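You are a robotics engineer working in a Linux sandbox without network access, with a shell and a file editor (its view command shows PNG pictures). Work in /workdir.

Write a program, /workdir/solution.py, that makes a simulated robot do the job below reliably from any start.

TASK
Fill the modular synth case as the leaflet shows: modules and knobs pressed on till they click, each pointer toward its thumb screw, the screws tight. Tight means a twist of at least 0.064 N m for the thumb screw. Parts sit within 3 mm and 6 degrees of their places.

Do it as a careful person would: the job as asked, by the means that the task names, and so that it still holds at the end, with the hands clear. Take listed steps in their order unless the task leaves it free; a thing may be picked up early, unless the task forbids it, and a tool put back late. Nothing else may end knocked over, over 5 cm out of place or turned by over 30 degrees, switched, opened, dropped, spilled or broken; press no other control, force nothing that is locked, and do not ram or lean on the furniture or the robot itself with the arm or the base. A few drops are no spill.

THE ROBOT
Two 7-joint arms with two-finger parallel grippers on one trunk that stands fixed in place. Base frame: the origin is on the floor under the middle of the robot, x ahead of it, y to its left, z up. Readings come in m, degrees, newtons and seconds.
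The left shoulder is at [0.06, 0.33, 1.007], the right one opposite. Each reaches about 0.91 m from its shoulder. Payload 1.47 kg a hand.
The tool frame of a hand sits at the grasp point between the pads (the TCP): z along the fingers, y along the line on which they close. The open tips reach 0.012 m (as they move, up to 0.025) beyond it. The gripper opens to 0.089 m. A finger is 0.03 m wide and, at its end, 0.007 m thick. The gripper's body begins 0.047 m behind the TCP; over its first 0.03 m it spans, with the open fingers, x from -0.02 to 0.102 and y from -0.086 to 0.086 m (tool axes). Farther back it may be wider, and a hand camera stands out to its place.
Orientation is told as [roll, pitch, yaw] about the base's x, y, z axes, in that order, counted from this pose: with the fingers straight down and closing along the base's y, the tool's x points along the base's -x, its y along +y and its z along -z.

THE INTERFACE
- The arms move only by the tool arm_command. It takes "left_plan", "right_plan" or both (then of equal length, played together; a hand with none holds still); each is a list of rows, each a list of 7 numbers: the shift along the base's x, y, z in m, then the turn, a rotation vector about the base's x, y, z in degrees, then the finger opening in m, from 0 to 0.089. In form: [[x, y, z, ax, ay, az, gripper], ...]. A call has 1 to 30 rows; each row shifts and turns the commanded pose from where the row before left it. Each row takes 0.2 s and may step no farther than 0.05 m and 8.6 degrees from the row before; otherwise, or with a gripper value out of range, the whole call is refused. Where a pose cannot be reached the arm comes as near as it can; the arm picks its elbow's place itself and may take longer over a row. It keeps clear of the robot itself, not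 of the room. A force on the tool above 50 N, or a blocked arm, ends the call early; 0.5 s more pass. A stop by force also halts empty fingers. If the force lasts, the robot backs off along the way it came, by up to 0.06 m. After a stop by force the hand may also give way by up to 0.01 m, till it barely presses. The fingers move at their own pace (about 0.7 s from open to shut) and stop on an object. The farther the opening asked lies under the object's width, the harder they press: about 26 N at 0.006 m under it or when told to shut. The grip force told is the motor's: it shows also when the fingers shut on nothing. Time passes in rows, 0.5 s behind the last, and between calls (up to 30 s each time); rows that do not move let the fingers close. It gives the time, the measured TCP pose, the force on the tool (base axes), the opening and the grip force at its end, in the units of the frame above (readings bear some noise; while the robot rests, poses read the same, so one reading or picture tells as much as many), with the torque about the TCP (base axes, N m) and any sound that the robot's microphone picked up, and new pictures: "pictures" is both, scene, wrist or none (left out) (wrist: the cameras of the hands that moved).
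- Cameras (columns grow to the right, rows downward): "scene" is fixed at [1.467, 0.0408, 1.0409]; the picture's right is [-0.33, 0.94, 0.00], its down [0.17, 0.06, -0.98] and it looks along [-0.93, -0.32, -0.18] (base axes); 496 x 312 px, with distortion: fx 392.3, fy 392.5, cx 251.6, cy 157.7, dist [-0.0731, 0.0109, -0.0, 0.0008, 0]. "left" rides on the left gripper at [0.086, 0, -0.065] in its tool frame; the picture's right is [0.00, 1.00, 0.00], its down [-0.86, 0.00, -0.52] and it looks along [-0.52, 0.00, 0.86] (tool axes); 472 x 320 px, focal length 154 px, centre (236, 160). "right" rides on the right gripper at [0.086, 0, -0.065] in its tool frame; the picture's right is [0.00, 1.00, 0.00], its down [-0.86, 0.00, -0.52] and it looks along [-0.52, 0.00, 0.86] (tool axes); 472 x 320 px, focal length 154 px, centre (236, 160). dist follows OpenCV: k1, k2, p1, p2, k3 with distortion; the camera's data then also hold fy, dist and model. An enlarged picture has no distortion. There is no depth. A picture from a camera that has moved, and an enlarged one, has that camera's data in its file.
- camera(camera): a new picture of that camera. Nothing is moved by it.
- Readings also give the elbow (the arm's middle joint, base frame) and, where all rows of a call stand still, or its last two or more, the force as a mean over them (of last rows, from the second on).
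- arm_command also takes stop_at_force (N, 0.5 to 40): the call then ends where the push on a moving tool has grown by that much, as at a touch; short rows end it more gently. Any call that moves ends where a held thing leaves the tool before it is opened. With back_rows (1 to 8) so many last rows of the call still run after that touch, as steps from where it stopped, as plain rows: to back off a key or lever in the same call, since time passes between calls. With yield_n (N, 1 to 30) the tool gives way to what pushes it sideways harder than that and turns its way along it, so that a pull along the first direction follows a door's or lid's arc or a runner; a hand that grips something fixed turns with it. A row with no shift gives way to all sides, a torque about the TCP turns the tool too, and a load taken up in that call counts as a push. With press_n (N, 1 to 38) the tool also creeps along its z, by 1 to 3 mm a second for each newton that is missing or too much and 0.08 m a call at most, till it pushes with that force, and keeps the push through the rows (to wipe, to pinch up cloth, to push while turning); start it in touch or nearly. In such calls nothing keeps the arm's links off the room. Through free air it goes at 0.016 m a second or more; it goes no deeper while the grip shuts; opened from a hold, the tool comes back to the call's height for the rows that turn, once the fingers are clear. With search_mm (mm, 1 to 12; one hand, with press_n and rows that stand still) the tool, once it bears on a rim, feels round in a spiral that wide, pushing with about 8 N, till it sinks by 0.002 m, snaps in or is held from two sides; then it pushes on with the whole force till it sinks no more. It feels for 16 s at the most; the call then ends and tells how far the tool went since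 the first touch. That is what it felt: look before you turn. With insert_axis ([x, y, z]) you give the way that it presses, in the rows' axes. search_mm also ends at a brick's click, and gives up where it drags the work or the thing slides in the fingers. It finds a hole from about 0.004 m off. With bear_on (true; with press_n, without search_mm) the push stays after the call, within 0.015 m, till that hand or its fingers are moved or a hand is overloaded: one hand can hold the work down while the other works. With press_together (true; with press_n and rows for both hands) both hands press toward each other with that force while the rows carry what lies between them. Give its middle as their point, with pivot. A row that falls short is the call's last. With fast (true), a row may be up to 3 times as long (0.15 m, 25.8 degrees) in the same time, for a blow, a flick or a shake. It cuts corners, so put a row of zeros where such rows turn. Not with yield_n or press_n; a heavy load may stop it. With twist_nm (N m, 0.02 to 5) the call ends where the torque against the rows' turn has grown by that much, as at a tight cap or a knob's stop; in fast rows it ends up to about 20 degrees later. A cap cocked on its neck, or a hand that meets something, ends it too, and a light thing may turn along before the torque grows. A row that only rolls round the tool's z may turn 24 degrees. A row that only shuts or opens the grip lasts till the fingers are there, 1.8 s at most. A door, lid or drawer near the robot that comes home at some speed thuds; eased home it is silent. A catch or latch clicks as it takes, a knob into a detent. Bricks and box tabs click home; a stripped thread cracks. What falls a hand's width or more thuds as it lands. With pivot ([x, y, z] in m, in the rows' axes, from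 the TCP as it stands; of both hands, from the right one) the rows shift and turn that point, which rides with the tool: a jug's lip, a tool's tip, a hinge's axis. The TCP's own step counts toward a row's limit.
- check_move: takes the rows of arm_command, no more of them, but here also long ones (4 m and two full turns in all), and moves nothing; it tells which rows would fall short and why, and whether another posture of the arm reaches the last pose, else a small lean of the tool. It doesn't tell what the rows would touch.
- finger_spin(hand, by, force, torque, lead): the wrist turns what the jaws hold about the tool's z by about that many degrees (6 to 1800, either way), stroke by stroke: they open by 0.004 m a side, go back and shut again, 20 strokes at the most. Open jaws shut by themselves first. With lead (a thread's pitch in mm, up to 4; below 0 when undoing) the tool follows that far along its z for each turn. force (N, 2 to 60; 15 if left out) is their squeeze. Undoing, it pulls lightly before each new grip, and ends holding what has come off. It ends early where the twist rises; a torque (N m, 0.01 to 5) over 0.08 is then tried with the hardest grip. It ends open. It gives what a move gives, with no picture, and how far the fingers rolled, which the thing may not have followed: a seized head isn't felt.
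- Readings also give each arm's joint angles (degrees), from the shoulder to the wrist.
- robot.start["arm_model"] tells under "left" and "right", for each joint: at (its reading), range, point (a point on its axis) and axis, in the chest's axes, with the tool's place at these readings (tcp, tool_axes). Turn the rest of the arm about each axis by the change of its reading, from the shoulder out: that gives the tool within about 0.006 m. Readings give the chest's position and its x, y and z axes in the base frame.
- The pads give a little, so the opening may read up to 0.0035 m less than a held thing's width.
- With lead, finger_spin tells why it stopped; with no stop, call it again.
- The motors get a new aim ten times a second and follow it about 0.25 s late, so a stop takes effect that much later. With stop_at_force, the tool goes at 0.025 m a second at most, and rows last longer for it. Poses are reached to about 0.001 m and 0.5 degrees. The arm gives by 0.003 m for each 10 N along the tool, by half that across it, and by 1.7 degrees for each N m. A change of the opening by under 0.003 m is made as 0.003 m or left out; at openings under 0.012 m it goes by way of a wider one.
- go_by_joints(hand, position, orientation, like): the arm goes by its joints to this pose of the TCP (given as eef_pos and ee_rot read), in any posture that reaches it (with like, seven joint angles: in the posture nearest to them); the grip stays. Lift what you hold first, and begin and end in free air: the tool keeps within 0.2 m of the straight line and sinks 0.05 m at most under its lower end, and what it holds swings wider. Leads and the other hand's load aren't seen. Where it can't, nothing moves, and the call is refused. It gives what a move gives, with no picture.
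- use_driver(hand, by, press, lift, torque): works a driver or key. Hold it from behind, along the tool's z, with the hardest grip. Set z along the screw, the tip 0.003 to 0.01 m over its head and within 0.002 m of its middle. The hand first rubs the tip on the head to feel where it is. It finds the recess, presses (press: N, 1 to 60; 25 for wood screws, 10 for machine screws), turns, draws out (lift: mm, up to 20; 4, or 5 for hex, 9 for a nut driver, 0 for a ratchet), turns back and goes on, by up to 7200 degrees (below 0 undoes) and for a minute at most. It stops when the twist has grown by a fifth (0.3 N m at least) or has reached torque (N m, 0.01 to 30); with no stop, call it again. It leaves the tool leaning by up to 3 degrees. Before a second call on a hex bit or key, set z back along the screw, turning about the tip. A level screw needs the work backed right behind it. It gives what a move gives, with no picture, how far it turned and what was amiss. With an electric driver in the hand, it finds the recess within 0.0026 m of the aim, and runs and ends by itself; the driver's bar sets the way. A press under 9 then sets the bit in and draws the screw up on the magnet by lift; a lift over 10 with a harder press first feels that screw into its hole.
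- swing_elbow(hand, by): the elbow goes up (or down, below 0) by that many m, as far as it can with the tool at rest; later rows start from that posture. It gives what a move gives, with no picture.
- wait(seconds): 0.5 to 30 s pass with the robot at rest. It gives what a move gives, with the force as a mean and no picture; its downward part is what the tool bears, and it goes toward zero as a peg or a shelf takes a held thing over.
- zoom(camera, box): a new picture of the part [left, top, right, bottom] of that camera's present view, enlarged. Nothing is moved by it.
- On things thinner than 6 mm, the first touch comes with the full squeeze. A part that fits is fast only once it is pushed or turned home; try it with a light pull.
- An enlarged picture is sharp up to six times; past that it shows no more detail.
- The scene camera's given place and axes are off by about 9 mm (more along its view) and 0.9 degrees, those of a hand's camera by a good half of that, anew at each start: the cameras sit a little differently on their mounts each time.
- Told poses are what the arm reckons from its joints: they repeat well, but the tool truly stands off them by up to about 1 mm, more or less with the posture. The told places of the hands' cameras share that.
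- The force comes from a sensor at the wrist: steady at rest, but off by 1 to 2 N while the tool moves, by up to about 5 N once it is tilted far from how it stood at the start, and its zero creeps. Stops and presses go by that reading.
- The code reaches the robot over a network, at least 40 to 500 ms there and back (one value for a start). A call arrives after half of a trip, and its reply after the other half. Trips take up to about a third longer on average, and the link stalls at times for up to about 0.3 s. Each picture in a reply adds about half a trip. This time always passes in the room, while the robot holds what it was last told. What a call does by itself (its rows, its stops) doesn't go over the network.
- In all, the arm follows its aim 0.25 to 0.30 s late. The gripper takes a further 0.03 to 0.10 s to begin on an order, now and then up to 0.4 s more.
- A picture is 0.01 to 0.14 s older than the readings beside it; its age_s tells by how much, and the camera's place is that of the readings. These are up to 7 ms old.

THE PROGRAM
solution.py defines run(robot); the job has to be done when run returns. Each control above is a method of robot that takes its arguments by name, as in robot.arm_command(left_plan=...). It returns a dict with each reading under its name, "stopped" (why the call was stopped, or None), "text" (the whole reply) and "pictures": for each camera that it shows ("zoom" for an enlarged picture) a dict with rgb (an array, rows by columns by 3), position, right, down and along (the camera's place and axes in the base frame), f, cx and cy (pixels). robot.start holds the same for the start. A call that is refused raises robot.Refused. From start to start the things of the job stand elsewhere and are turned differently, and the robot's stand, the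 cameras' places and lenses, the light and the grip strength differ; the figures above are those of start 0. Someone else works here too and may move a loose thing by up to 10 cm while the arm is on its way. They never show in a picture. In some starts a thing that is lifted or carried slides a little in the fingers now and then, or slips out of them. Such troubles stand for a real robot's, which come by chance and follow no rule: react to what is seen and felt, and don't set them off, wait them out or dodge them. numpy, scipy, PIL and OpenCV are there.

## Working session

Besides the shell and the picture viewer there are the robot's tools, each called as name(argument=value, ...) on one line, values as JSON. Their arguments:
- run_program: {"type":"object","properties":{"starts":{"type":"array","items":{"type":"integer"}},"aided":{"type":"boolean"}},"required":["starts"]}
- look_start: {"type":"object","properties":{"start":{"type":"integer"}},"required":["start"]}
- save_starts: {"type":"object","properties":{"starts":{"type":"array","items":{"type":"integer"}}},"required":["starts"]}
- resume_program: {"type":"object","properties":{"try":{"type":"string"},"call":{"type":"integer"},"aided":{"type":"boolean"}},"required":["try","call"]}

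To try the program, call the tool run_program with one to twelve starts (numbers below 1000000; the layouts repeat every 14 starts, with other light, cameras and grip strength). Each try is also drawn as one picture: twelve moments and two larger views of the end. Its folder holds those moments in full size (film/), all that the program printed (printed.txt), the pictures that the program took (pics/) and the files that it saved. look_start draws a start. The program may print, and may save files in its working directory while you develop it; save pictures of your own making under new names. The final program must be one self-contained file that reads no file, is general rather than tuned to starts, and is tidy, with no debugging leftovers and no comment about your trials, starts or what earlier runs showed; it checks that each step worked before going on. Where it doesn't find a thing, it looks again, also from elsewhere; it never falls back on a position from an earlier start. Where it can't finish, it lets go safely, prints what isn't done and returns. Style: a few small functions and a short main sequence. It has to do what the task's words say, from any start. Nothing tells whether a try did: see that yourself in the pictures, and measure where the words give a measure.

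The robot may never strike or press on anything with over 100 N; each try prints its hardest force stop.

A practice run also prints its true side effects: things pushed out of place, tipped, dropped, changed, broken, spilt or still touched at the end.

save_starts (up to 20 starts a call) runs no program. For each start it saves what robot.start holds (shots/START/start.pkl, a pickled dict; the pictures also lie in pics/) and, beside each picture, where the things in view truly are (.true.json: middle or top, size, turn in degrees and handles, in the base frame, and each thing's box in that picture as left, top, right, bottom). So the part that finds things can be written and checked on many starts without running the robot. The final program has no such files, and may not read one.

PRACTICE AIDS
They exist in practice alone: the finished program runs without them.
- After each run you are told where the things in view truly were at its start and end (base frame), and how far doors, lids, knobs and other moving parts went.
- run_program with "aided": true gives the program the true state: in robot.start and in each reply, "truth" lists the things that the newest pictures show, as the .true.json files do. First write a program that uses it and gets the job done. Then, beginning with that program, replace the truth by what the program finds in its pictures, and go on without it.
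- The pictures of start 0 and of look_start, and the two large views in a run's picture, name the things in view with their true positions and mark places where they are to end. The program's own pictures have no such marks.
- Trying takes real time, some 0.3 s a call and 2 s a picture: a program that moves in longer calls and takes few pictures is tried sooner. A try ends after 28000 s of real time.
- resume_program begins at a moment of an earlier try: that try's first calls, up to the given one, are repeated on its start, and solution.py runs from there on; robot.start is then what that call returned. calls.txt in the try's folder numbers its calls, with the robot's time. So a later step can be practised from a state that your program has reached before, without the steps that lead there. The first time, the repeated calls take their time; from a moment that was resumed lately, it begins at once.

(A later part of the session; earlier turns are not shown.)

```bash
cd /workdir && cat src/25_chart.py src/30_arm.py src/35_hand.py
```

```text
# ---------------------------------------------------------------- searching the table

COLOURS = ('blue', 'red', 'green', 'brown', 'steel', 'grey', 'black')


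def colour_shares(shade):
    """How much each pixel looks like each of the colours; shade is the logarithm of its ratio to white."""
    r, g, b = cv2.GaussianBlur(shade, (0, 0), 1).transpose(2, 0, 1)
    dark = -2.5 * (np.maximum(g, np.maximum(r, b)) + .85)
    plain = 1.5 - 6 * np.hypot(r - g, b - g)
    shares = (3 * (b - r - .42), 3 * (r - g - .35), 4 * (g - np.maximum(r, b)), 3 * np.minimum(g - b - .05, r - g + .1),
              plain, np.minimum(plain, 1 - dark), dark)
    return np.clip(np.stack(shares, -1), 0, 1)


def level_grid(middle, size, cell):
    """Points that cover a level rectangle."""
    x, y = np.meshgrid(*(np.arange(-half, half, cell) for half in size), indexing='ij')
    return np.stack([x, y, 0 * x], -1) + middle


def table_height(views, grid):
    """The height at which the fine patterns of all views lie on each other."""
    def agreement(depth):
        patterns = []
        for view in views:
            pixels = view.pixels(grid - depth * Z)
            shade = np.log(view.sample(pixels).mean(2) + 10)
            fine = cv2.GaussianBlur(shade, (0, 0), .7) - cv2.GaussianBlur(shade, (0, 0), 1)
            patterns.append(np.tanh(300 * fine) * view.shows(pixels))
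        return np.mean(np.sum(patterns, 0) ** 2 - np.sum(np.square(patterns), 0))

    rough = max(np.arange(120, 450, 10), key=agreement)
    return grid[0, 0, 2] - max(rough + np.arange(-10, 22, 2), key=agreement)


def top_view(shape, T, cell):
    """What a resting thing shows from above: some samples of its edges, and some spots of each of its colours."""
    random = np.random.default_rng(0)
    edges = shape.edges @ T[:3, :3].T + np.outer((1, 0, 0, 0), T[:3, 3])
    edges = edges[((edges[:, 2, 2] > .02) != (edges[:, 3, 2] > .02)) & (abs(edges[:, 1, 2]) < .9) & (edges[:, 0, 2] < 64)]
    edges = random.permutation(edges[~hidden(edges[:, 0], 1e5 * Z, [(shape, T)])])[:80]
    corners = put(T, shape.corners)
    floor = random.uniform(corners.min(0), corners.max(0), (900, 3)) * (1, 1, 0)
    enter, leave = shape.crossings(put(inv(T), floor), put(inv(T), floor + Z))
    tops = np.where(enter < leave, leave, -1)
    points, colours = floor + tops.max(0)[:, None] * Z, np.array(shape.colours)[tops.argmax(0)]
    spots = {colour: points[(colours == colour) & (abs(points[:, 2] - 32) < 32)] for colour in COLOURS}
    least = 900 * 6 * cell ** 2 / np.ptp(corners[:, :2], axis=0).prod()
    return edges, {colour: points[:24] for colour, points in spots.items() if len(points) > least}


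class Chart:
    """What some views show of edges and colours, laid out on level planes over a grid on the table."""

    def __init__(self, views, grid, white):
        self.grid, self.cell = grid, norm(grid[0, 1] - grid[0, 0])
        self.planes = np.zeros((17, len(COLOURS) + 2, *grid.shape[:2]), np.float32)
        seen = np.zeros_like(self.planes[:, :1])
        for view in views:
            shade = np.log((view.rgb + 8) / (white + 8))
            pictures = cv2.GaussianBlur(shade, (0, 0), .8), colour_shares(shade), view.unhidden()
            for layer in range(17):
                pixels = view.pixels(grid + 4 * layer * Z).astype(np.float32)
                shade, colours, shown = (cv2.remap(picture, pixels, None, cv2.INTER_LINEAR) for picture in pictures)
                dx, dy = (cv2.Sobel(shade, -1, k, 1 - k) for k in (0, 1))
                edge = np.stack([dx * dx - dy * dy, 2 * dx * dy, dx * dx + dy * dy]).sum(-1)
                shown = cv2.erode(shown, np.ones((3, 3)))
                self.planes[layer] += shown * np.vstack([colours.transpose(2, 0, 1), edge[:2] / (edge[2] + .3)])
                seen[layer] += shown
        self.planes /= seen + .1

    def match(self, shape, rest):
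        """For each cell, the best agreement of a thing that rests there, and its yaw."""
        edges, spots = top_view(shape, rest, self.cell)
        size, pad = self.grid.shape[:2], int((shape.radius + 50) / self.cell)
        planes = np.pad(self.planes, ((0, 0), (0, 0), (pad, pad), (pad, pad)))

        def mean(points, channel, weights=1):
            total = np.zeros(size, np.float32)
            cells = np.rint(points / (self.cell, self.cell, 4) + (pad, pad, 0)).astype(int)
            for (i, j, layer), weight in zip(cells, np.broadcast_to(weights, len(cells)) / len(cells)):
                cv2.scaleAdd(planes[layer, channel, i:i + size[0], j:j + size[1]], weight, total, total)
            return total

        best, yaws = np.zeros(size), np.zeros(size)
        for yaw in np.linspace(0, 360, 2 * int(min(shape.radius, 140) / 2 + 8), endpoint=False):
            spin, double = turn(Z, yaw), np.radians(2 * (heading(edges[:, 1].T) + yaw))
            score = -mean(put(spin, edges[:, 0]), -2, np.cos(double)) - mean(put(spin, edges[:, 0]), -1, np.sin(double))
            for colour, points in spots.items():
                share = mean(put(spin, points), COLOURS.index(colour))
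                if shape.radius < 30 and colour == shape.colours[0]:
                    share -= mean(put(spin, circle(*put(rest, shape.middle), shape.radius + 3, 16)), COLOURS.index(colour))
                score *= np.maximum(share + .05, 0) ** (1 / len(spots))
            yaws[score > best] = yaw
            best = np.maximum(best, score)
        return best, yaws

    def candidates(self, shape, ways, free, apart):
        """The scores and poses at which a thing matches in the free cells, some way apart, the best first."""
        scores, yaws = np.swapaxes([self.match(shape, rest) for rest in ways], 0, 1)
        scores *= free
        while scores.max() > .1:
            k, *cell = np.unravel_index(scores.argmax(), scores.shape)
            place = self.grid[(*cell,)]
            yield scores.max(), shift(*place) @ turn(Z, yaws[(k, *cell)]) @ ways[k]
            scores[:, norm(self.grid - place, axis=2) < apart] = 0


def white_of(views):
    sample = np.vstack([view.rgb[::4, ::4].reshape(-1, 3) for view in views])
    return np.median(sample[sample.min(1) >= np.percentile(sample.min(1), 98)], 0)


# ---------------------------------------------------------------- the arm

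class Linkage:
    """Forward and inverse kinematics of the right arm, for many postures at once."""

    def __init__(self, start):
        model = start['arm_model']['right']
        chest = pose(np.multiply(start['chest position'], 1000), np.transpose(start['chest axes']))
        self.at = np.array(model['at'])
        self.points = put(chest, np.multiply(model['point'], 1000))
        self.axes = np.array(model['axis']) @ chest[:3, :3].T
        self.axes /= norm(self.axes, axis=1)[:, None]
        self.tool = chest @ pose(np.multiply(model['tcp'], 1000), np.transpose(model['tool_axes']))
        self.low, self.high = np.clip((np.array(model['range']) + (8, -8)).T, *POSTURE_LIMITS)
        self.shoulder = self.points[0]

    def forward(self, q):
        """The tool's poses, and the joints' places and axes."""
        T, points, axes = np.tile(np.eye(4), (len(q), 1, 1)), [], []
        for point, axis, angle in zip(self.points, self.axes, (q - self.at).T):
            points.append(T[:, :3, :3] @ point + T[:, :3, 3])
            axes.append(T[:, :3, :3] @ axis)
            T[:, :3, :3] = T[:, :3, :3] @ Rotation.from_rotvec(angle[:, None] * axis, degrees=True).as_matrix()
            T[:, :3, 3] = points[-1] - T[:, :3, :3] @ point
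        return T @ self.tool, np.stack(points, 1), np.stack(axes, 1)

    def solve(self, goals, q=None):
        """Postures for the tool poses, near q or else with the elbow up, and whether they reach them."""
        rounds = 30 if q is None else 12
        q = self.guess(goals) if q is None else np.array(np.broadcast_to(q, (len(goals), 7)))
        for left in range(rounds, -1, -1):
            T, points, axes = self.forward(q)
            error = gap(T, goals) * (1, 1, 1, 4, 4, 4)
            if not left:
                return q, norm(error, axis=1) < .5
            J = np.concatenate([np.cross(axes, T[:, None, :3, 3] - points) * np.pi / 180, 4 * axes], 2)
            push = (J @ error[..., None])[..., 0]
            J[((q <= self.low) & (push < 0)) | ((q >= self.high) & (push > 0))] = 0
            relax = -q * (0, 0, .15, 0, .03, 0, 0) * (left > 12)
            rest = error[..., None] - J.transpose(0, 2, 1) @ relax[..., None]
            step = relax + (J @ np.linalg.solve(J.transpose(0, 2, 1) @ J + .03 * np.eye(6), rest))[..., 0]
            q = np.clip(q + step / np.maximum(1, abs(step).max(1, keepdims=True) / 15), self.low, self.high)

    def guess(self, goals):
        """Rough postures, from the place of the wrist."""
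        wrist = goals[:, :3, 3] - 247 * goals[:, :3, 2] - self.shoulder
        azimuth, distance = heading(wrist.T), norm(wrist, axis=1)
        bend = 2 * np.degrees(np.arccos(np.clip((distance + 76 * goals[:, 2, 2]) / 649, .3, .98)))
        q = np.zeros((len(goals), 7))
        q[:, 0], q[:, 3] = azimuth, bend + 23
        q[:, 1] = 80 - np.degrees(np.arcsin(wrist[:, 2] / distance)) - .55 * bend
        q[:, 5] = 180 - q[:, 1] - q[:, 3]
        T, _, axes = self.forward(q)
        forearm, hinge = axes[:, 4], axes[:, 5]
        side, ahead = ((goals[:, :3, 2] * v).sum(1) for v in (hinge, np.cross(hinge, forearm)))
        sign = np.where((ahead < -abs(side) - .05) & (ahead > -.6), -1, 1)
        q[:, 4] = np.degrees(np.arctan2(sign * side, sign * ahead + .2))
        q[:, 5] = sign * np.degrees(np.arccos(np.clip((goals[:, :3, 2] * forearm).sum(1), -1, 1)))
        T, _, axes = self.forward(q)
        q[:, 6] = (gap(T, goals)[:, 3:] * axes[:, 6]).sum(1)
        return np.clip(q, self.low, self.high)


class Arm:
    """The right arm: its readings, its plain moves, its camera and what it knows of the things around it."""

    def __init__(self, robot):
        self.robot, self.linkage, self.sounds = robot, Linkage(robot.start), ''
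        self.read(robot.start)
        self.lens = lens = robot.start['pictures']['right']
        axes = Rotation.from_matrix(np.transpose([lens['right'], lens['down'], lens['along']])).as_matrix()
        self.mount = inv(self.tool) @ pose(np.multiply(lens['position'], 1000), axes)
        self.asked, self.failures = WIDEST, 0
        self.places, self.bases = {}, {}
        self.held = self.grasp = self.origin = self.white = self.grid = self.bench = None

    def read(self, reply):
        axes = Rotation.from_euler('xyz', reply['right_ee_rot'], degrees=True).as_matrix() * (-1, 1, -1)
        self.tool = pose(np.multiply(reply['right_eef_pos'], 1000), axes)
        self.opening = reply['right_gripper_width'] * 1000
        self.joints = np.array(reply['right_joint angles'])
        self.sounds += str(reply.get('heard') or '')
        return reply

    def do(self, control, **arguments):
        try:
            return self.read(getattr(self.robot, control)(**arguments))
        except self.robot.Refused as refusal:
            raise Trouble(f'{control} was refused: {refusal}')

    def follow(self, *path, pace=45, rest=0, **options):
        """Goes straight from pose to pose, and gives the last reply."""
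        rows = []
        for A, B in zip((self.tool, *path), path):
            d = gap(A, B)
            n = int(max(norm(d[:3]) / pace, norm(d[3:]) / min(8, pace))) + 1
            rows += [[*d[:3] / n / 1000, *d[3:] / n, self.asked / 1000]] * n
        rows += [[0] * 6 + [self.asked / 1000]] * rest
        for i in range(0, len(rows), 30):
            reply = self.do('arm_command', right_plan=np.array(rows[i:i + 30]).tolist(), **options)
            if reply['stopped']:
                break
        return reply

    def grip(self, opening):
        self.asked = opening
        self.follow(rest=1)

    def view(self, point, radius):
        """A picture that is enlarged to a ball round the point."""
        p = put(inv(self.tool @ self.mount), point)
        size, f = np.array(self.lens['rgb'].shape[1::-1]), self.lens['f']
        half = size / 2 * np.clip(2 * f * radius * norm(p) / p[2] ** 2 / size[1], 1 / 6, 1)
        middle = np.clip(p[:2] / p[2] * f + (self.lens['cx'], self.lens['cy']), half, size - half)
        picture = self.robot.zoom(camera='right', box=[*(middle - half).tolist(), *(middle + half).tolist()])
        return View(picture['pictures']['zoom'], self.tool @ self.mount, (hand_shape(round(self.opening, 1)), self.tool))

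    def things(self, *but):
        return [(SHAPES[name], T) for name, T in self.places.items() if name not in (self.held, *but)]

    def riders(self, name):
        """The things that sit on a thing, and those that sit on them."""
        return [rider for child, base in self.bases.items() if base == name for rider in (child, *self.riders(child))]

    def note(self, name, T):
        """Records the new place of a thing and of its riders."""
        for rider in self.riders(name):
            self.places[rider] = T @ inv(self.places[name]) @ self.places[rider]
        self.places[name] = T

    def outline(self, opening, load):
        """The frames and half sizes of the boxes round the hand and its load, and their corners, in the tool's axes."""
        parts = [(hand_shape(round(opening)), np.eye(4)), (WRIST, np.eye(4)), *([load] if load else [])]
        return [np.vstack(v) for v in zip(*((T @ shape.frames, shape.halves, put(T, shape.corners)) for shape, T in parts))]

    def load(self):
        return self.held and (SHAPES[self.held], inv(self.grasp))

    def raised(self, tools, height=CRUISE):
        """The tool poses, lifted till the hand and its load pass over everything on the table."""
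        tools = np.array(tools)
        lowest = (tools[:, 2, :3] @ self.outline(self.asked, self.load())[2].T).min(1)
        tools[:, 2, 3] = np.maximum(tools[:, 2, 3], self.places['table'][2, 3] + height - lowest)
        return tools

    def room(self, tools, q, opening, things, load=None):
        """The least gap between the things and the arm, at each tool pose with its posture."""
        frames, halves, _ = self.outline(opening, load)
        reached, joints, axes = self.linkage.forward(q)
        links = np.tile(np.eye(4), (len(q), 3, 1, 1))
        elbow, wrist = joints[:, 3] - 75 * axes[:, 3], joints[:, 5] + tools[:, :3, 3] - reached[:, :3, 3]
        links[..., :3, 3] = np.stack([elbow, (elbow + wrist) / 2, wrist], 1)
        frames = np.concatenate([tools[:, None] @ frames, links], 1)
        return separation(frames, np.vstack([halves, np.full((3, 3), 52)]), things)

    def rate(self, tools, opening, things):
        """The room at each tool pose, far below zero where it or the way down to it is out of reach, and the postures."""
        room = np.full(len(tools), -99.)
        if not len(tools):
            return room, np.zeros((0, 7))
        high = self.raised(tools)
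        high[:, 2, 3] = np.maximum(high[:, 2, 3], tools[:, 2, 3] + 90)
        q, good = self.linkage.solve(tools)
        if good.any():
            above, reached = self.linkage.solve(high[good], q[good])
            gaps = np.minimum(self.room(tools[good], q[good], opening, things), self.room(high[good], above, opening, things))
            room[good] = np.where(reached, gaps, -99)
        return room, q

    def move(self, *path, **options):
        stopped = self.follow(*path, **options)['stopped']
        if stopped:
            raise Trouble(f'a move was {stopped}')

    def settle(self, goal):
        for _ in range(3):
            self.move(goal, pace=8, rest=2, stop_at_force=10)
            if near(self.tool, goal, .7, .5):
                return
        if not near(self.tool, goal, 2.5, 1.5):
            raise Trouble('the hand did not get to its place')

    def rise(self):
        high = self.raised([self.tool])[0]
        if not near(self.tool, high, 3, 1):
            self.move(high)

    def skimming(self, path, q):
        """The path at the least heights that leave room, so that a load cannot fall far."""
        levels = np.array([self.raised(shift(z=-999) @ path, height) for height in range(CRUISE, 30, -10)])
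        roomy = [self.room(level, q, self.opening, self.things(), self.load()) > 15 for level in levels[1:]]
        return levels[-maximum_filter1d(-np.cumprod(roomy, 0).sum(0), 3), range(len(path))]

    def route(self, goal, end):
        """Tool poses along the short way of the joints to the end posture, or round by the middle, high enough to be free."""
        steps = max(abs(end - self.joints).max() / 7, norm(gap(self.tool, goal)[:2]) / (18 if self.held else 40))
        t = np.linspace(0, 1, int(steps) + 3)[:, None]
        detour = np.r_[MIDDLE_POSTURE - (self.joints + end)[:6] / 2, 0]
        for share in (0, .4, .8, 1.2):
            q = self.joints + t * (end - self.joints) + share * 4 * t * (1 - t) * detour
            path = self.raised([self.tool, *self.linkage.forward(q[1:-1])[0], goal])
            room = self.room(path, q, self.opening, self.things(), self.load())
            if room.min() > min(12, room[0] - 2, room[-1] - 2):
                return self.skimming(path, q) if self.held else path
        raise Trouble('there is no free way')

    def travel(self, goal):
        """Rises and goes till the tool is at or over the goal; sets the posture right where the arm has twisted itself."""
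        (end,), _ = self.linkage.solve(self.raised([goal]))
        path = self.route(goal, end)
        if not near(self.tool, path[0], 3, 1):
            self.move(path[0], pace=20 if self.held else 45)
        self.move(*path[1:], rest=2)
        if abs(self.joints - self.linkage.solve(path[-1:], end)[0]).max() > 25:
            angles = Rotation.from_matrix(path[-1, :3, :3] * (-1, 1, -1)).as_euler('xyz', degrees=True)
            self.do('go_by_joints', hand='right', position=(path[-1, :3, 3] / 1000).tolist(), orientation=angles.tolist(), like=end.tolist())
        if not near(self.tool, path[-1], 5, 3):
            raise Trouble('the hand did not get to its place')
```

```bash
cd /workdir && cat src/40_plan.py src/45_look.py
```

```text
# ---------------------------------------------------------------- choosing grasps

def faces(name):
    """Where the pads may take a thing: how firmly, a frame with y across them, half sizes along its x and z, and the width."""
    handle, ends = shift(0, -20, 42), turn(X, 90) @ turn(Y, -90)
    if name in BAYS:
        return [(1, handle, 13, 10, 12), (1, handle @ turn(Z, 90), 6, 10, 26), (1, shift(0, 12, 16) @ turn(X, 90), 17, 20, 32)]
    if name in KNOBS:
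        return [(1, shift(z=8.5), 1, 8.5, 20), (.6, shift(z=8.5) @ ends, 5, 5, 17)]
    return [(1, shift(z=6.5), 1, 5.5, 16), (.3, shift(z=2.5) @ ends, 2, 2, 21)]


def face_grasps(name, face, half_x, half_z, width):
    """For each slant of the fingers, the grasps that cover most of a face and keep off the thing and what it rests on."""
    spots = np.array(list(product(np.linspace(-half_x, half_x, 9), [0], np.linspace(-half_z, half_z, 12), [1])))
    hand, tip, floors = hand_shape(width + GAPE), finger_tip(width), np.array([np.eye(4), *rests(name)])[:, 2]
    offsets = np.array([shift(x, 0, z - tip) for x, z in product(range(-20, 21), range(-4, 19))])
    ends = np.c_[hand.corners, np.ones(len(hand.corners))][hand.corners[:, 2] > 10]
    for slant in range(-140, 141, 5 if name in BAYS else 10):
        tools = face @ turn(Y, slant) @ DOWN @ offsets
        x, _, z, _ = (inv(tools) @ face @ spots.T).transpose(1, 0, 2)
        cover = ((abs(x) < 13.5) & (z < tip - 2)).mean(1)
        cover *= separation(tools[:, None] @ hand.frames[:6], hand.halves[:6], [(SHAPES[name], np.eye(4))]) > 2.5
        worth = cover - .002 * np.hypot(x.mean(1), z.mean(1) - tip + 9)
        clear = (floors @ tools @ ends.T).min(2) > ((2.4, 0, 0) if name in SCREWS else 2.4)
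        for k in {np.argmax(worth * a * b) for a in clear.T for b in clear.T}:
            if cover[k] > .3:
                yield tools[k], cover[k]


@cache
def grasps(name):
    """The tool's poses in the frame of a thing, with the width and the firmness of each; a round face is taken from all sides."""
    found = [(turn(Z, spin) @ tool @ turn(Z, flip), width, firmness * cover)
             for firmness, face, half_x, half_z, width in faces(name) for tool, cover in face_grasps(name, face, half_x, half_z, width)
             for spin in range(0, 180 if half_x == 1 else 1, 15) for flip in (0, 180)]
    return [np.array(column) for column in zip(*found)]


def strain(arm, name, places, things, usable=True):
    """How awkward each grasp is with the thing at each of the places; infinite where it cannot be used."""
    tools, widths, firmness = grasps(name)
    tools = np.array(places)[:, None] @ tools
    tilt = np.degrees(np.arccos(-tools[..., 2, 2].clip(-1, 1)))
    cost = np.full(tilt.shape, np.inf)
    for width in set(widths):
        tried = usable & (widths == width) & (tilt < 86) & (abs(tools[..., 2, 1]) < .2)
        distinct, index = np.unique(tools[tried].round(4), axis=0, return_inverse=True)
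        room, q = (v[index] for v in arm.rate(distinct, width + GAPE, things))
        cramp = (abs(q[:, [2, 4, 6]] / (100, 100, 150)) ** 2).sum(1) + (40 / q[:, 3]) ** 4 + np.exp(-abs(q[:, 5]) / 12)
        cost[tried] = np.where(room > 1.2, 3 / room.clip(1, 12) + cramp, np.inf)
    return cost + (tilt / 45) ** 2 + 1 / firmness + arm.failures * np.random.default_rng(arm.failures).random(cost.shape)


def free_spot(arm, name, shunned=()):
    """The roomiest place that is handy to the arm and lies among the things, so on the table."""
    grid = level_grid(arm.grid.mean((0, 1)), (330, 440), 15).reshape(-1, 3)
    grid = grid[(grid[:, :2] @ arm.bench[:, :2].T + arm.bench[:, 2]).max(1) < -.6 * SHAPES[name].radius]
    frames = np.array([[shift(*point + 8 * Z)] for point in grid])
    room = separation(frames, np.ones((1, 3)), [*arm.things(name, 'table'), *shunned])
    distance = norm((grid - arm.linkage.shoulder)[:, :2], axis=1)
    return shift(*grid[np.argmax(np.minimum(room - SHAPES[name].radius, 60) - .3 * abs(distance - 540))])


def stages(arm, name, shunned=()):
    """Where a thing may be put down to take it anew: (what it rests on, its pose on that)."""
    spot = inv(arm.places['table']) @ free_spot(arm, name, shunned)
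    return [('table', spot @ turn(Z, yaw) @ rest) for rest in rests(name)[:1 if name in SCREWS else 3 if name in BAYS else 2] for yaw in range(0, 360, 30)]


def plan(arm, name, goals, usable=True):
    """The grasp and the seat for the next carry toward a goal, which takes a usable grasp, and whether that seat is a goal."""
    def costs(seats, usable=True):
        return strain(arm, name, [arm.places[base] @ T for base, T in seats], arm.things(name), usable)

    taking = strain(arm, name, [arm.places[name]], arm.things(name))[0]
    seats, onward, staging = goals, costs(goals, usable & np.isfinite(taking)), None
    for _ in range(4 * np.isfinite(taking).any()):
        seat, grasp = np.unravel_index(np.argmin(taking + onward), onward.shape)
        if np.isfinite(taking[grasp] + onward[seat, grasp]):
            return grasp, seats[seat], seats is goals
        if staging is None:
            seats, onward = stages(arm, name), costs(goals, usable)
            staging = costs(seats)
        onward = staging + (staging + onward.min(0)).min(1, keepdims=True)


def plan_tow(arm, name):
    """The pose of the shut hand with its lowest edge on the top of a far module, and the free way toward the robot."""
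    shape, T = SHAPES[name], arm.places[name]
    body = put(T @ shape.frames[0], block(*shape.halves[0]))
    spot = put(T, (0, 10, 15))
    azimuth = heading(spot - arm.linkage.shoulder)
    tools = np.array([lean(azimuth, tilt) for tilt in range(20, 65, 5)])
    for tool in tools:
        tips = put(tool, hand_shape(0).corners)
        tool[:3, 3] = np.r_[spot[:2], body[:, 2].max()] - tips[tips[:, 2] < tips[:, 2].min() + .5].mean(0)
    room, q = arm.rate(tools, 0, arm.things(name))
    ways = np.arange(0, 70, 5)[:, None] * put(turn(Z, azimuth), -X)
    free = separation(np.array([shift(*way) @ T @ shape.frames for way in ways]), shape.halves, arm.things(name, 'table')) > 5
    if room.max() < 2 or not free[2]:
        raise Trouble(f'the {name} is out of reach')
    return tools[np.argmax((room > 2) * np.minimum(q[:, 3], 45))], ways[np.cumprod(free[1:]).sum()]


def upright_grasps(name):
    tools = grasps(name)[0]
    return (tools[:, 2, 2] < -.999) & (norm(tools[:, :2, 3], axis=1) < .1)


def holes_handy(arm, cases, reach):
    """Whether the upright hand can turn all screws with the case at each of the poses."""
    holes = cases[:, None] @ np.array([shift(x, SCREW_Y, 40) for x in BAYS.values()])
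    clear = separation(holes, np.ones((3, 3)), [(SHAPES['leaflet'], arm.places['leaflet'])]) > 45
    return clear & (norm(holes[..., :2, 3] - arm.linkage.shoulder[:2], axis=2).max(1) < reach)


def plan_slide(arm):
    """The poses along the easiest slide of the case that makes its holes handy, and the small things in its way."""
    lengths, rates = np.arange(0, 300, 8), np.array([0, .15, -.15, .3, -.3, .5, -.5])
    ways = np.array([[[shift(*put(turn(Z, a), d * X)) @ arm.places['case'] @ turn(Z, rate * d) for d in lengths]
                      for rate in rates] for a in range(0, 360, 10)])
    cases, size = ways.reshape(-1, 4, 4), ways.shape[:3]
    cost = np.where(holes_handy(arm, cases, SPIN_REACH - 14).reshape(size), lengths * (1 + 3 * abs(rates[:, None])), np.inf)
    swept = {}
    for name in set(arm.places) - set(arm.bases) - {'case', 'table', 'wall'}:
        gaps = separation(cases[:, None] @ shift(z=22), np.array([[119, 69, 22]]), [(SHAPES[name], arm.places[name])]).reshape(size)
        swept[name] = np.logical_or.accumulate(gaps < np.minimum(12, gaps[..., :1] - .5), 2)
        cost[swept[name]] += 150 if SHAPES[name].radius < 30 else np.inf
    a, rate, end = best = np.unravel_index(cost.argmin(), size)
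    if np.isinf(cost[best]):
        raise Trouble('there is no room to draw the case nearer')
    return ways[a, rate, :end + 1], [name for name in swept if swept[name][best]]
# ---------------------------------------------------------------- looking

SURVEY = ((21, 480, 10, (-30, 12)), (3, 480, 10, (-30, 12)), (3, 660, 35, (15,)), (21, 660, 35, (15,)), (39, 660, 35, (15,)),
          (39, 480, 10, (-20, 12)))
LOOSE = ('case', *BAYS, 'block', *KNOBS, *SCREWS)
TOPS = np.array([0, 16, 39.7])
ON_LEVEL = (3, 3, .5, .3, .3, 5)
SLIDES = ((0, 0), (3, 0), (6, 0), (0, 7), (0, -7), (4, 12), (4, -12))


def survey(arm):
    """Pictures of the whole workplace, taken from above everything that stands there."""
    views = []
    for azimuth, radius, tilt, aims in SURVEY:
        arm.travel(shift(*arm.linkage.shoulder) @ turn(Z, azimuth) @ shift(radius, 0, 55) @ lean(0, tilt))
        views += [arm.view((arm.tool @ arm.mount)[:3, 3] + put(turn(Z, azimuth), (aim, 0, -100)), 43) for aim in aims]
    return views


def finger_views(arm):
    """Pictures of the open and of the nearly shut fingers."""
    arm.travel(shift(*arm.linkage.shoulder) @ turn(Z, 45) @ shift(700, 0, -40) @ lean(20, 45))
    arm.grip(WIDEST)
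    views = [arm.view(put(arm.tool, (0, y, 4)), 19) for y in (-44, 44)]
    arm.grip(20)
    arm.follow(rest=2)
    views.append(arm.view(put(arm.tool, (0, 0, 19)), 21))
    arm.grip(WIDEST)
    return views


def calibrate(arm, fingers, views, names=()):
    """Corrects the camera's place on the hand, by the fingers and by some things in the views; gives how much higher those are."""
    def scene(x):
        things = [(SHAPES[name], arm.places[name] @ twist(np.r_[u, v, x[6], 0, 0, yaw])) for name, (u, v, yaw) in zip(names, x[7:].reshape(-1, 3))]
        sights = [(view, *view.hand, []) for view in fingers] + [(view, *thing, [view.hand]) for view in views for thing in things]
        return [(view, shape, view.camera @ inv(view.camera @ twist(x[:6])) @ T, others) for view, shape, T, others in sights]

    reaches = (4, 3, 2, 1.5, 1, .6, .4) if names else (12, 8, 8, 4, 4, 2, 2, 1, 1, .5, .5, .3)
    x, share = align(scene, [5, 5, 5, .4, .4, .4] + [3] * (1 + 3 * len(names)), reaches)
    if share < .35:
        raise Trouble('the camera could not be calibrated')
    arm.mount = arm.mount @ twist(x[:6])
    for view in (*fingers, *views):
        view.camera = view.camera @ twist(x[:6])
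    return x[6]


def open_cells(arm, name, grid):
    """The cells on which the middle of a thing may rest: within reach, on a top, and clear of the other things."""
    others = arm.things(name, *arm.riders(name))
    borne, covered = (hidden(grid.reshape(-1, 3) + z * Z, 1e5 * Z, others).reshape(grid.shape[:2]) for z in (-4, 3))
    margin = 1 + 2 * int(6 / norm(grid[0, 1] - grid[0, 0]))
    covered = cv2.dilate(covered.astype(np.uint8), np.ones((margin, margin))) > 0
    return borne & ~covered & (norm((grid - arm.linkage.shoulder)[..., :2], axis=2) < 930)


def pointed(view, T):
    """The pose of a knob, turned about its axis till its pointer lies on the palest spoke of its top."""
    spokes = np.stack([circle(0, 0, 17, radius, 120) for radius in range(3, 9)], 1)
    pale = view.sample(view.pixels(put(T, spokes))).min(2).mean(1)
    spoke = np.argmax(gaussian_filter1d(pale, 2, mode='wrap') - gaussian_filter1d(pale, 8, mode='wrap'))
    return T @ turn(Z, 3 * spoke - 90)


def best_fit(arm, name, starts, views, spread=ON_LEVEL, axes=np.eye(4)):
    """The pose that fits best, of those reached from the starts, and the share of its edges that agree."""
    shape, riders, fits = SHAPES[name], arm.riders(name), []
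    reaches = (2, 1.5, 1, .6) if shape.radius < 30 else (4, 3, 2, 1, .6)
    around = arm.things(name, *riders, 'table', 'wall') + [(SHAPES[n], arm.tool @ inv(arm.grasp)) for n in {arm.held} - {None, name}]
    for T in starts:
        others = around + [(SHAPES[rider], T @ inv(arm.places[name]) @ arm.places[rider]) for rider in riders]
        if name in KNOBS and T[2, 2] > .9:
            T = pointed(views[0], fit(shape, T, views, others, spread, reaches[:2], axes)[0])
        fits.append(fit(shape, T, views, others, spread, reaches, axes))
    fits.append((None, 0))
    return fits[np.argmax([share + .04 * (rank == 0) for rank, (_, share) in enumerate(fits)])]


def sightings(arm, name, chart, ways, most, apart=20, free=True):
    """The best scores and poses of a thing in a chart; the case and the block look alike from both ends."""
    found = list(islice(chart.candidates(SHAPES[name], ways, free & open_cells(arm, name, chart.grid), apart), most))
    if name in ('case', 'block'):
        found = [(score, T @ turn(Z, flip)) for score, T in found[:1] for flip in (0, 180)]
    if name == 'block' and name in arm.places:
        found = [(score, T) for score, T in found if T[:3, 0] @ arm.places[name][:3, 0] > 0]
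    return found


def take_stock(arm, views, names):
    """Finds things that rest on the table, roughly."""
    chart = Chart(views, arm.grid, arm.white)
    before = {name: arm.places.pop(name) for name in names if name in arm.places}
    for name in names:
        if name in before:
            arm.places[name] = before[name]
        starts = [T for _, T in sightings(arm, name, chart, rests(name)[:3 if name in BAYS else 1], 1)]
        if starts:
            arm.note(name, best_fit(arm, name, starts, views)[0] if name == 'case' else starts[0])


def close_view(arm, name, side=0):
    """Goes to where the camera looks down on a thing, from some side, and takes a picture of it, if it can get there."""
    shape = SHAPES[name]
    middle = put(arm.places[name], shape.middle)
    azimuth, back = heading(middle - arm.linkage.shoulder), shift(-40, 0, -110 - shape.radius / 3)
    tools = arm.raised([shift(*middle) @ lean(azimuth + a, tilt, side) @ back for tilt in (15, 0, 30, 45, 60) for a in (0, -45)])
    q, good = arm.linkage.solve(tools)
    good &= arm.room(tools, q, arm.opening, arm.things()) > 15
    if good.any():
        arm.travel(tools[good][0])
        return arm.view(middle, shape.radius + 20)


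def refit(arm, name, view, spread=ON_LEVEL, starts=None):
    """Whether a view shows a thing at its recorded place, or at one of the starts; that place is then corrected."""
    T, share = best_fit(arm, name, [arm.places[name]] if starts is None else starts, [view], spread)
    if share > .55:
        arm.note(name, T)
    return share > .55


def recognise(arm, name, view):
    """Whether a close view shows a thing near its recorded place, which is then corrected."""
    shape, T = SHAPES[name], arm.places[name]
    if name in arm.bases:
        return refit(arm, name, view, (1, 1, .3 if name in SCREWS else 3, 1, 1, 3))
    tops = arm.grid[0, 0, 2] + TOPS
    middle = np.r_[put(T, shape.middle)[:2], tops[np.argmin(abs(tops - put(T, shape.corners)[:, 2].min()))]]
    grid = level_grid(middle, [shape.radius + 25] * 2, 1 if shape.radius < 30 else 2)
    found = sightings(arm, name, Chart([view], grid, arm.white), rests(name), 5, shape.radius / 12, norm(grid - middle, axis=2) < 30)
    return refit(arm, name, view, starts=[start for _, start in found])


def confirm(arm, name):
    """Whether a thing is near its recorded place, as seen from one of two sides."""
    views = (close_view(arm, name, side) for side in (0, 60))
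    return name in arm.places and any(view and recognise(arm, name, view) for view in views)


def search(arm, name):
    """Looks for a thing all over the table and on top of the other things, and has a close look at the likeliest spots."""
    views, found = survey(arm), []
    if arm.failures > 1:
        take_stock(arm, views, [other for other in LOOSE if other not in (*arm.bases, name)])
    for top in TOPS[:1 if name in ('case', 'block') else 3]:
        found += sightings(arm, name, Chart(views, arm.grid + top * Z, arm.white), rests(name), 4)
    for _, T in sorted(found, key=lambda sighting: -sighting[0])[:5]:
        arm.note(name, T)
        if confirm(arm, name):
            return
    raise Trouble(f'the {name} was not found')


def locate(arm, name):
    """Measures the place of a thing, and searches for it where it is not."""
    if confirm(arm, name):
        return
    if name in arm.bases:
        locate(arm, arm.bases[name])
        if confirm(arm, name):
            return
        del arm.bases[name]
    search(arm, name)


def check_hold(arm):
    """Measures how the held thing sits in the fingers; it may have sagged or swung between the pads."""
    shape, T = SHAPES[arm.held], arm.tool @ inv(arm.grasp)
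    view = arm.view(put(T, shape.middle), shape.radius + 8)
    pads = arm.tool @ shift(z=18)
    starts = [shift(z=-sag) @ pads @ turn(Y, swing) @ inv(pads) @ T for sag, swing in SLIDES]
    spread = (.2, .3, 3, 1, 2, 3) if arm.held in KNOBS else (3, .3, 3, 1.5, 8, 3)
    T, share = best_fit(arm, arm.held, starts, [view], spread, turn(Z, heading(pads[:3, 1]) - 90))
    if share < .5:
        raise Trouble(f'the {arm.held} does not sit well in the fingers')
    arm.grasp = inv(T) @ arm.tool
```

```bash
cd /workdir && cat src/50_skills.py src/60_main.py dev/trace.py dev/tr.sh dev/sub.py dev/show.py dev/ims.py
```

```text
# ---------------------------------------------------------------- handling

def lower(arm, goal, force=3):
    """Goes gently to a pose, and gives how far short of it a touch stopped the hand."""
    stopped = arm.follow(goal, pace=5, rest=2, stop_at_force=force)['stopped']
    if stopped and arm.held and arm.opening < 5:
        raise Trouble(f'the {arm.held} slipped out')
    return norm(gap(arm.tool, goal)[:3]) if stopped else 0


def take(arm, name, grasp):
    """Takes hold of a thing, after a last look at it from just above."""
    tool, width, _ = (column[grasp] for column in grasps(name))
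    arm.travel(arm.places[name] @ tool)
    arm.grip(width + GAPE)
    arm.settle(shift(z=35) @ arm.places[name] @ tool)
    view = arm.view(put(arm.places[name], SHAPES[name].middle), SHAPES[name].radius + 10)
    if not refit(arm, name, view, (1.5, 1.5, .5, .3, .3, 2)):
        raise Trouble(f'the {name} is no longer where it was')
    feel = 2.5 * (name in SCREWS and name not in arm.bases)
    if lower(arm, shift(z=-feel) @ arm.places[name] @ tool) > 2.5 + feel:
        raise Trouble(f'the hand met something on its way to the {name}')
    arm.grip(0)
    if not -4.5 < arm.opening - width < 2:
        raise Trouble(f'the fingers did not get the {name}')
    arm.held, arm.grasp = name, tool


def let_go(arm):
    """Eases the arm, opens the fingers a little and rises."""
    arm.follow(rest=3, yield_n=2)
    arm.held = None
    arm.grip(min(arm.opening + GAPE, WIDEST))
    arm.follow(shift(z=25) @ arm.tool, pace=10)


def release(arm, base):
    """Leaves the held thing where it is, resting on the base."""
    arm.note(arm.held, arm.tool @ inv(arm.grasp))
    if base != 'table':
        arm.bases[arm.held] = base
    let_go(arm)


def hover(arm, base, seat):
    """Brings the held thing over its seat, looks at both, and gives the tool's pose for having it in the seat."""
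    above = shift(z=48 if arm.held in BAYS else 24)
    arm.travel(arm.places[base] @ seat @ arm.grasp)
    check_hold(arm)
    arm.settle(above @ arm.places[base] @ seat @ arm.grasp)
    if base != 'table':
        view = arm.view(put(arm.places[base], SHAPES[base].middle), SHAPES[base].radius)
        if not refit(arm, base, view):
            raise Trouble(f'the {base} is no longer where it was')
        check_hold(arm)
    goal = arm.places[base] @ seat @ arm.grasp
    arm.settle(above @ goal)
    return goal


def set_down(arm, goal):
    """Puts the held thing on the table."""
    if lower(arm, shift(z=-4) @ goal) > 12:
        raise Trouble(f'the {arm.held} did not get down on the table')
    release(arm, 'table')


def tow(arm, name):
    """Draws a module that no grasp reaches toward the robot, with the finger tips on its top."""
    tool, way = plan_tow(arm, name)
    arm.travel(tool)
    arm.grip(0)
    arm.settle(shift(z=12) @ tool)
    if not lower(arm, shift(z=-8) @ tool):
        raise Trouble(f'the fingers missed the {name}')
    arm.follow(shift(z=-3) @ arm.tool, shift(*way - 3 * Z) @ arm.tool, pace=4, stop_at_force=20)
    arm.note(name, shift(*way * .6) @ arm.places[name])
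    let_go(arm)


def deliver(arm, name, goals, usable=True):
    """Takes a thing, setting it down and taking it anew as needed, till it hangs over a goal; gives the tool's pose there."""
    for _ in range(6):
        locate(arm, name)
        carry = plan(arm, name, goals, usable)
        if not carry and name in BAYS:
            tow(arm, name)
            continue
        if not carry:
            raise Trouble(f'no grasp takes the {name} there')
        grasp, (base, seat), last = carry
        take(arm, name, grasp)
        arm.origin = arm.bases.pop(name, 'table')
        arm.move(shift(z=15) @ arm.tool, pace=5)
        goal = hover(arm, base, seat)
        if last:
            return goal
        set_down(arm, goal)
    raise Trouble(f'the {name} was taken anew too often')


def feel(arm, force):
    """Feels round with the held thing till it sinks into its hole."""
    arm.follow(rest=2, press_n=force, search_mm=3, insert_axis=[0, 0, -1])


def recover(arm):
    """After a trouble: puts what is still held back where it was taken, or notes where it fell, and gets clear."""
    arm.follow(rest=2)
    name = arm.held
    if name and name not in arm.bases and arm.opening > 5:
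        arm.move(shift(z=15) @ arm.tool, pace=5)
        arm.travel(arm.places[name] @ arm.grasp)
        lower(arm, shift(z=-4) @ arm.places[name] @ arm.grasp)
        return release(arm, arm.origin)
    if name and name not in arm.bases:
        middle = put(arm.tool @ inv(arm.grasp), SHAPES[name].middle)
        arm.note(name, shift(*middle[:2], arm.grid[0, 0, 2]) @ rests(name)[0])
    let_go(arm)


# ---------------------------------------------------------------- the steps of the job

def snap_on(arm, name):
    """Presses a module into its bay, or a knob on its shaft, till it clicks."""
    base, seat = SEATS[name]
    locate(arm, base)
    goal = deliver(arm, name, [(base, seat)])
    arm.sounds = ''
    on_rim = lower(arm, goal) > (18 if name in BAYS else 8.5)
    for force in (25, 32):
        if on_rim:
            feel(arm, force)
        if 'snap' not in arm.sounds:
            arm.follow(shift(z=-40) @ goal, pace=4, stop_at_force=force)
        on_rim = 'snap' not in arm.sounds
    if on_rim:
        raise Trouble(f'the {name} did not click')
    release(arm, base)
    check_seat(arm, name, base, seat)


def check_seat(arm, name, base, seat):
    locate(arm, name)
    miss = gap(arm.places[base] @ seat, arm.places[name])
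    print(name, miss.round(1))


def stand(arm, name):
    """Stands a screw in a free hole of the block, the farthest first, so that it can be taken from above."""
    locate(arm, 'block')
    taken = [put(inv(arm.places['block']) @ arm.places[other], (0, 0, 0))[0] for other in arm.riders('block')]
    holes = [shift(x, 0, 16) for x in (-36, 0, 36) if all(abs(x - other) > 18 for other in taken)]
    holes.sort(key=lambda hole: -norm((arm.places['block'] @ hole)[:3, 3] - arm.linkage.shoulder))
    hole = holes[arm.failures // 2 % len(holes)]
    goal = deliver(arm, name, [('block', hole @ shift(z=-3) @ turn(Z, a) @ turn(Y, 5) @ shift(z=4)) for a in range(0, 360, 15)])
    if lower(arm, goal) > 3:
        raise Trouble(f'the {name} did not get into the block')
    release(arm, 'block')
    arm.note(name, arm.places['block'] @ hole)


def bring_case(arm):
    """Draws the case by a module's handle till the upright hand reaches all screw holes."""
    for _ in range(6):
        locate(arm, 'case')
        if holes_handy(arm, arm.places['case'][None], SPIN_REACH)[0]:
            return
        way, blockers = plan_slide(arm)
        for name in blockers:
            set_down(arm, deliver(arm, name, stages(arm, name, [(SHAPES['case'], T) for T in way[::-2]])[:12]))
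        seat = inv(way[0]) @ arm.places['noise']
        cost = strain(arm, 'noise', way[:1] @ seat, arm.things('noise'))
        cost += strain(arm, 'noise', way[-1:] @ seat, arm.things('case', *arm.riders('case')))
        if np.isinf(cost.min()):
            raise Trouble('no grasp draws the case')
        take(arm, 'noise', cost.argmin())
        arm.move(*way[1:] @ inv(way[0]) @ arm.tool, pace=9, rest=3)
        arm.note('case', arm.tool @ inv(arm.grasp) @ inv(seat))
        let_go(arm)
    raise Trouble('the case did not come near enough')


def fasten(arm, name):
    """Screws a thumb screw into its module till it is tight."""
    base, seat = SEATS[name]
    if name not in arm.bases:
        stand(arm, name)
    locate(arm, base)
    goal = deliver(arm, name, [(base, seat @ turn(Z, a)) for a in range(0, 360, 30)], upright_grasps(name))
    short = lower(arm, goal)
    if short > 6.8:
        feel(arm, 8)
    print(name, 'short', round(short, 1), gap(goal, arm.tool).round(1))
    for _ in range(5):
        if arm.do('finger_spin', hand='right', by=1800, lead=.7, torque=.1)['stopped']:
            break
    else:
        raise Trouble(f'the {name} did not get tight')
    print(name, 'end', gap(goal, arm.tool).round(1))
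    arm.asked = arm.opening
    release(arm, base)
    check_seat(arm, name, base, seat)
# ---------------------------------------------------------------- the job

def get_ready(arm):
    """Parks the left hand, calibrates the camera, and finds the table and what stands on it."""
    shoulder = arm.linkage.shoulder
    step = (np.array([.35, .45, 1.1]) - arm.robot.start['left_eef_pos']) / 16
    arm.robot.arm_command(left_plan=[[*step.tolist(), 0, 0, 0, WIDEST / 1000]] * 16)
    arm.places['table'] = shift(z=shoulder[2] - 80)
    arm.follow(pose(put(shift(*shoulder) @ turn(Z, 21), (480, 0, 55)), arm.tool[:3, :3]))
    fingers, views = finger_views(arm), survey(arm)
    calibrate(arm, fingers, views)
    arm.white, arm.grid = white_of(views), level_grid(shoulder + (620, 170, 0), (330, 440), 2.5)
    arm.grid[..., 2] = arm.places['table'][2, 3] = table_height(views, arm.grid)
    take_stock(arm, views, ('leaflet', *LOOSE))
    arm.places['wall'] = shift(*arm.places['leaflet'][:3, 3]) @ turn(Z, 90 * round(heading(arm.places['leaflet'][:, 0]) / 90))
    arm.grid[..., 2] = arm.places['table'][2, 3] = arm.places['case'][2, 3] + calibrate(arm, fingers, views, ('case', 'block'))
    arm.bench = ConvexHull(np.vstack([put(arm.places[name], SHAPES[name].corners) for name in LOOSE if name in arm.places])[:, :2]).equations


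def insist(arm, step, *arguments):
    """Does a step, and does it anew after a trouble."""
    for arm.failures in range(7):
        try:
            if arm.failures:
                recover(arm)
            return step(arm, *arguments)
        except Trouble as trouble:
            last = trouble
    raise last


def run(robot):
    arm = Arm(robot)
    get_ready(arm)
    for name in BAYS:
        insist(arm, snap_on, name)
    for name in SCREWS:
        insist(arm, stand, name)
    insist(arm, bring_case)
    for name in SCREWS:
        insist(arm, fasten, name)
    for name in KNOBS:
        insist(arm, snap_on, name)


# ---- development tracing
import time as _time, traceback as _tb, pickle as _pickle
np.set_printoptions(precision=1, suppress=True, linewidth=220)
_S = dict(n=0, calls=0, clock=0, log=[], ims=[])
def _say(*a): _S['log'].append(f"[{_S['calls']} t{_S['clock']:.0f}] " + ' '.join(str(v) for v in a))
class _Robot:
    def __init__(s, r): s._r = r; s.start = r.start; s.Refused = r.Refused
    def __getattr__(s, k):
        f = getattr(s._r, k)
        def g(**a):
            _S['calls'] += 1
            r = f(**a); _S['clock'] = r.get('clock', _S['clock'])
            opts = {n: v for n, v in a.items() if 'plan' not in n}
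            if k != 'zoom' and (r.get('stopped') or r.get('heard') or k != 'arm_command' or 'press_n' in a or 'yield_n' in a or max(map(abs, r['right_contact_force'])) > 5):
                _say('  *', k, opts, '| stop:', (r.get('stopped') or '').replace('(right hand)', '').replace('the force on the tool changed by as much as was asked', 'touch').split('; the commanded')[0], '| heard:', r.get('heard'), 'F', r.get('right_contact_force'), 'T', r.get('right_torque'), 'p', r.get('right_eef_pos'), 'w', r.get('right_gripper_width'), 'q', r.get('right_joint angles'),
                     {n: v for n, v in r.items() if not n.startswith(('left', 'right', 'chest', 'stopped')) and n not in ('text', 'pictures', 'clock', 'stopped', 'heard', 'truth')})
            return r
        return g
def _wrap(name):
    f = globals()[name]
    def g(arm, *a, **k):
        _say(name, *[v if isinstance(v, (str, int, float, np.integer)) else '' for v in a], 'q', arm.joints.round())
        try: return f(arm, *a, **k)
        except Trouble as e:
            if not hasattr(e, 'told'): _say('!! TROUBLE', e); e.told = 1; _S.setdefault('troubles', []).append(f"[{_S['calls']}] {str(e).replace('(right hand)', '').split('; the comm')[0]}")
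            raise
    globals()[name] = g
for _n in ('survey', 'locate', 'set_down', 'let_go', 'snap_on', 'fasten', 'stand', 'bring_case', 'tow', 'recover', 'search'):
    if _n in globals(): _wrap(_n)
_best_fit = best_fit
def best_fit(arm, name, starts, views, *a, **k):
    T, share = _best_fit(arm, name, starts, views, *a, **k)
    ref = arm.tool @ inv(arm.grasp) if name == arm.held else arm.places.get(name)
    _S['n'] += 1
    if T is None: _say('  fit', _S['n'], name, 'no candidate')
    else: _say('  fit', _S['n'], name, 'held' * (name == arm.held), f'{share:.2f}', put(T, SHAPES[name].middle), 'd', '' if ref is None else gap(ref @ shift(*SHAPES[name].middle), T @ shift(*SHAPES[name].middle)))
    if len(views) == 1:
        v = views[0]; im = np.ascontiguousarray(v.rgb.astype(np.uint8))
        if T is not None:
            for u, w in v.pixels(put(T, outline(SHAPES[name], T, v.camera[:3, 3], [v.hand])[:, 0])):
                if abs(u) < 3000 and abs(w) < 3000: cv2.circle(im, (int(u * 8), int(w * 8)), 7, (255, 0, 255), -1, cv2.LINE_AA, 3)
        cv2.putText(im, f"{_S['n']} {name} {share:.2f}", (4, 16), 0, .55, (255, 255, 0), 2)
        _S['ims'].append(dict(n=_S['n'], name=name, jpg=cv2.imencode('.jpg', im[..., ::-1])[1], raw=cv2.imencode('.jpg', v.rgb.astype(np.uint8)[..., ::-1], [1, 95])[1], f=v.f, centre=v.centre, camera=v.camera, tool=arm.tool, opening=arm.opening,
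                              T=T, starts=list(starts), args=a, places=dict(arm.places), held=arm.held, grasp=arm.grasp, white=arm.white, share=share))
    return T, share
_plan = plan
def plan(arm, name, goals, *a, **k):
    t = _time.time()
    r = _plan(arm, name, goals, *a, **k)
    if not r: _say('plan', name, 'none'); return r
    g, (base, seat), last = r
    G, w, c = [v[g] for v in grasps(name)]; A = arm.places[name] @ G; B = arm.places[base] @ seat @ G
    tl = lambda T: round(np.degrees(np.arccos(np.clip(-T[2, 2], -1, 1))))
    _say('plan', name, f'w{w:.0f} c{c:.2f} t{tl(A)}@{heading(A[:3,2]):.0f} > t{tl(B)}@{heading(B[:3,2]):.0f}', base, B[:3, 3], last, f'{_time.time() - t:.1f}s')
    return r
_run = run
def run(robot):
    try: _run(_Robot(robot))
    except Exception as e:
        _say(_tb.format_exc()); print('EXC', repr(e)[:200])
    print('troubles:', _S.get('troubles'), 'clock', _S['clock'], 'calls', _S['calls'])
    open('trace.txt', 'w').write('\n'.join(_S['log']) + '\n')
    _pickle.dump(_S['ims'], open('ims.pkl', 'wb'))
#!/bin/bash
# tr.sh run start from to [width]
grep -v "^ " runs/$(printf %03d $1)_start$2/trace.txt | awk -v a=$3 -v b=$4 '{n=substr($1,2)+0; if (n>=a && n<=b) print}' | sed 's/  */ /g; s/| heard: None //; s/| stop: |//; s/ {}$//; s/arm_command//' | cut -c1-${5:-230}
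def sub(f,a,b,n=1):
    f='/workdir/src/'+f if '/' not in f else f
    s=open(f).read(); assert s.count(a)>=1,(f,a); open(f,'w').write(s.replace(a,b) if n==0 else s.replace(a,b,n))
def put_def(f,name,text):
    """replace a top-level def or method"""
    import re
    f='/workdir/src/'+f; s=open(f).read()
    m=re.search(r'^( *)def '+name+r'\(',s,re.M); assert m,(f,name)
    ind=m.group(1); e=re.search(r'\n+(?=^'+ind+r'[^\s]|^[^\s]|\Z)',s[m.end():],re.M)
    open(f,'w').write(s[:m.start()]+text.strip('\n')+s[m.end()+e.start():])
import sys,pickle,cv2,glob,numpy as np
sys.path.insert(0,'/workdir/dev')
from viz import tile
ims=[]
args=sys.argv[1:]
run=None
for a in args:
    if a.startswith('r'):
        run=pickle.load(open(glob.glob(f'/workdir/runs/{int(a[1:]):03d}_*/ims.pkl')[0],'rb')) if '_' not in a else pickle.load(open(f'/workdir/runs/{int(a[1:].split("_")[0]):03d}_start{a.split("_")[1]}/ims.pkl','rb'))
    else:
        lo,hi=(map(int,a.split(':')) if ':' in a else (int(a),int(a)))
        ims+=[cv2.imdecode(i['jpg'],1) for i in run if lo<=i['n']<=hi]
cv2.imwrite('/workdir/pics/a.png',tile(ims[:20],min(4,len(ims))))
from data import *
def ims(run,s): return {i['n']:i for i in pickle.load(open(f'/workdir/runs/{run:03d}_start{s}/ims.pkl','rb'))}
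def view_of(i):
    rgb=cv2.imdecode(i['raw'],1)[...,::-1]
    return View(dict(rgb=rgb,f=i['f'],cx=i['centre'][0]+.5,cy=i['centre'][1]+.5),i['camera'],(hand_shape(round(i['opening'],1)),i['tool']))
def crop(v,P,half=110,k=3,gamma=.7,sets=()):
    im=overlay(v,sets,k,gamma);u,w=((v.pixels(P)+.5)*k).astype(int)
    im=np.pad(im,((half*k,)*2,(half*k,)*2,(0,0)))
    return im[w:w+2*half*k,u:u+2*half*k]
def write(ims,n): cv2.imwrite('/workdir/pics/a.png',tile([i[...,::-1] for i in ims],n))
```

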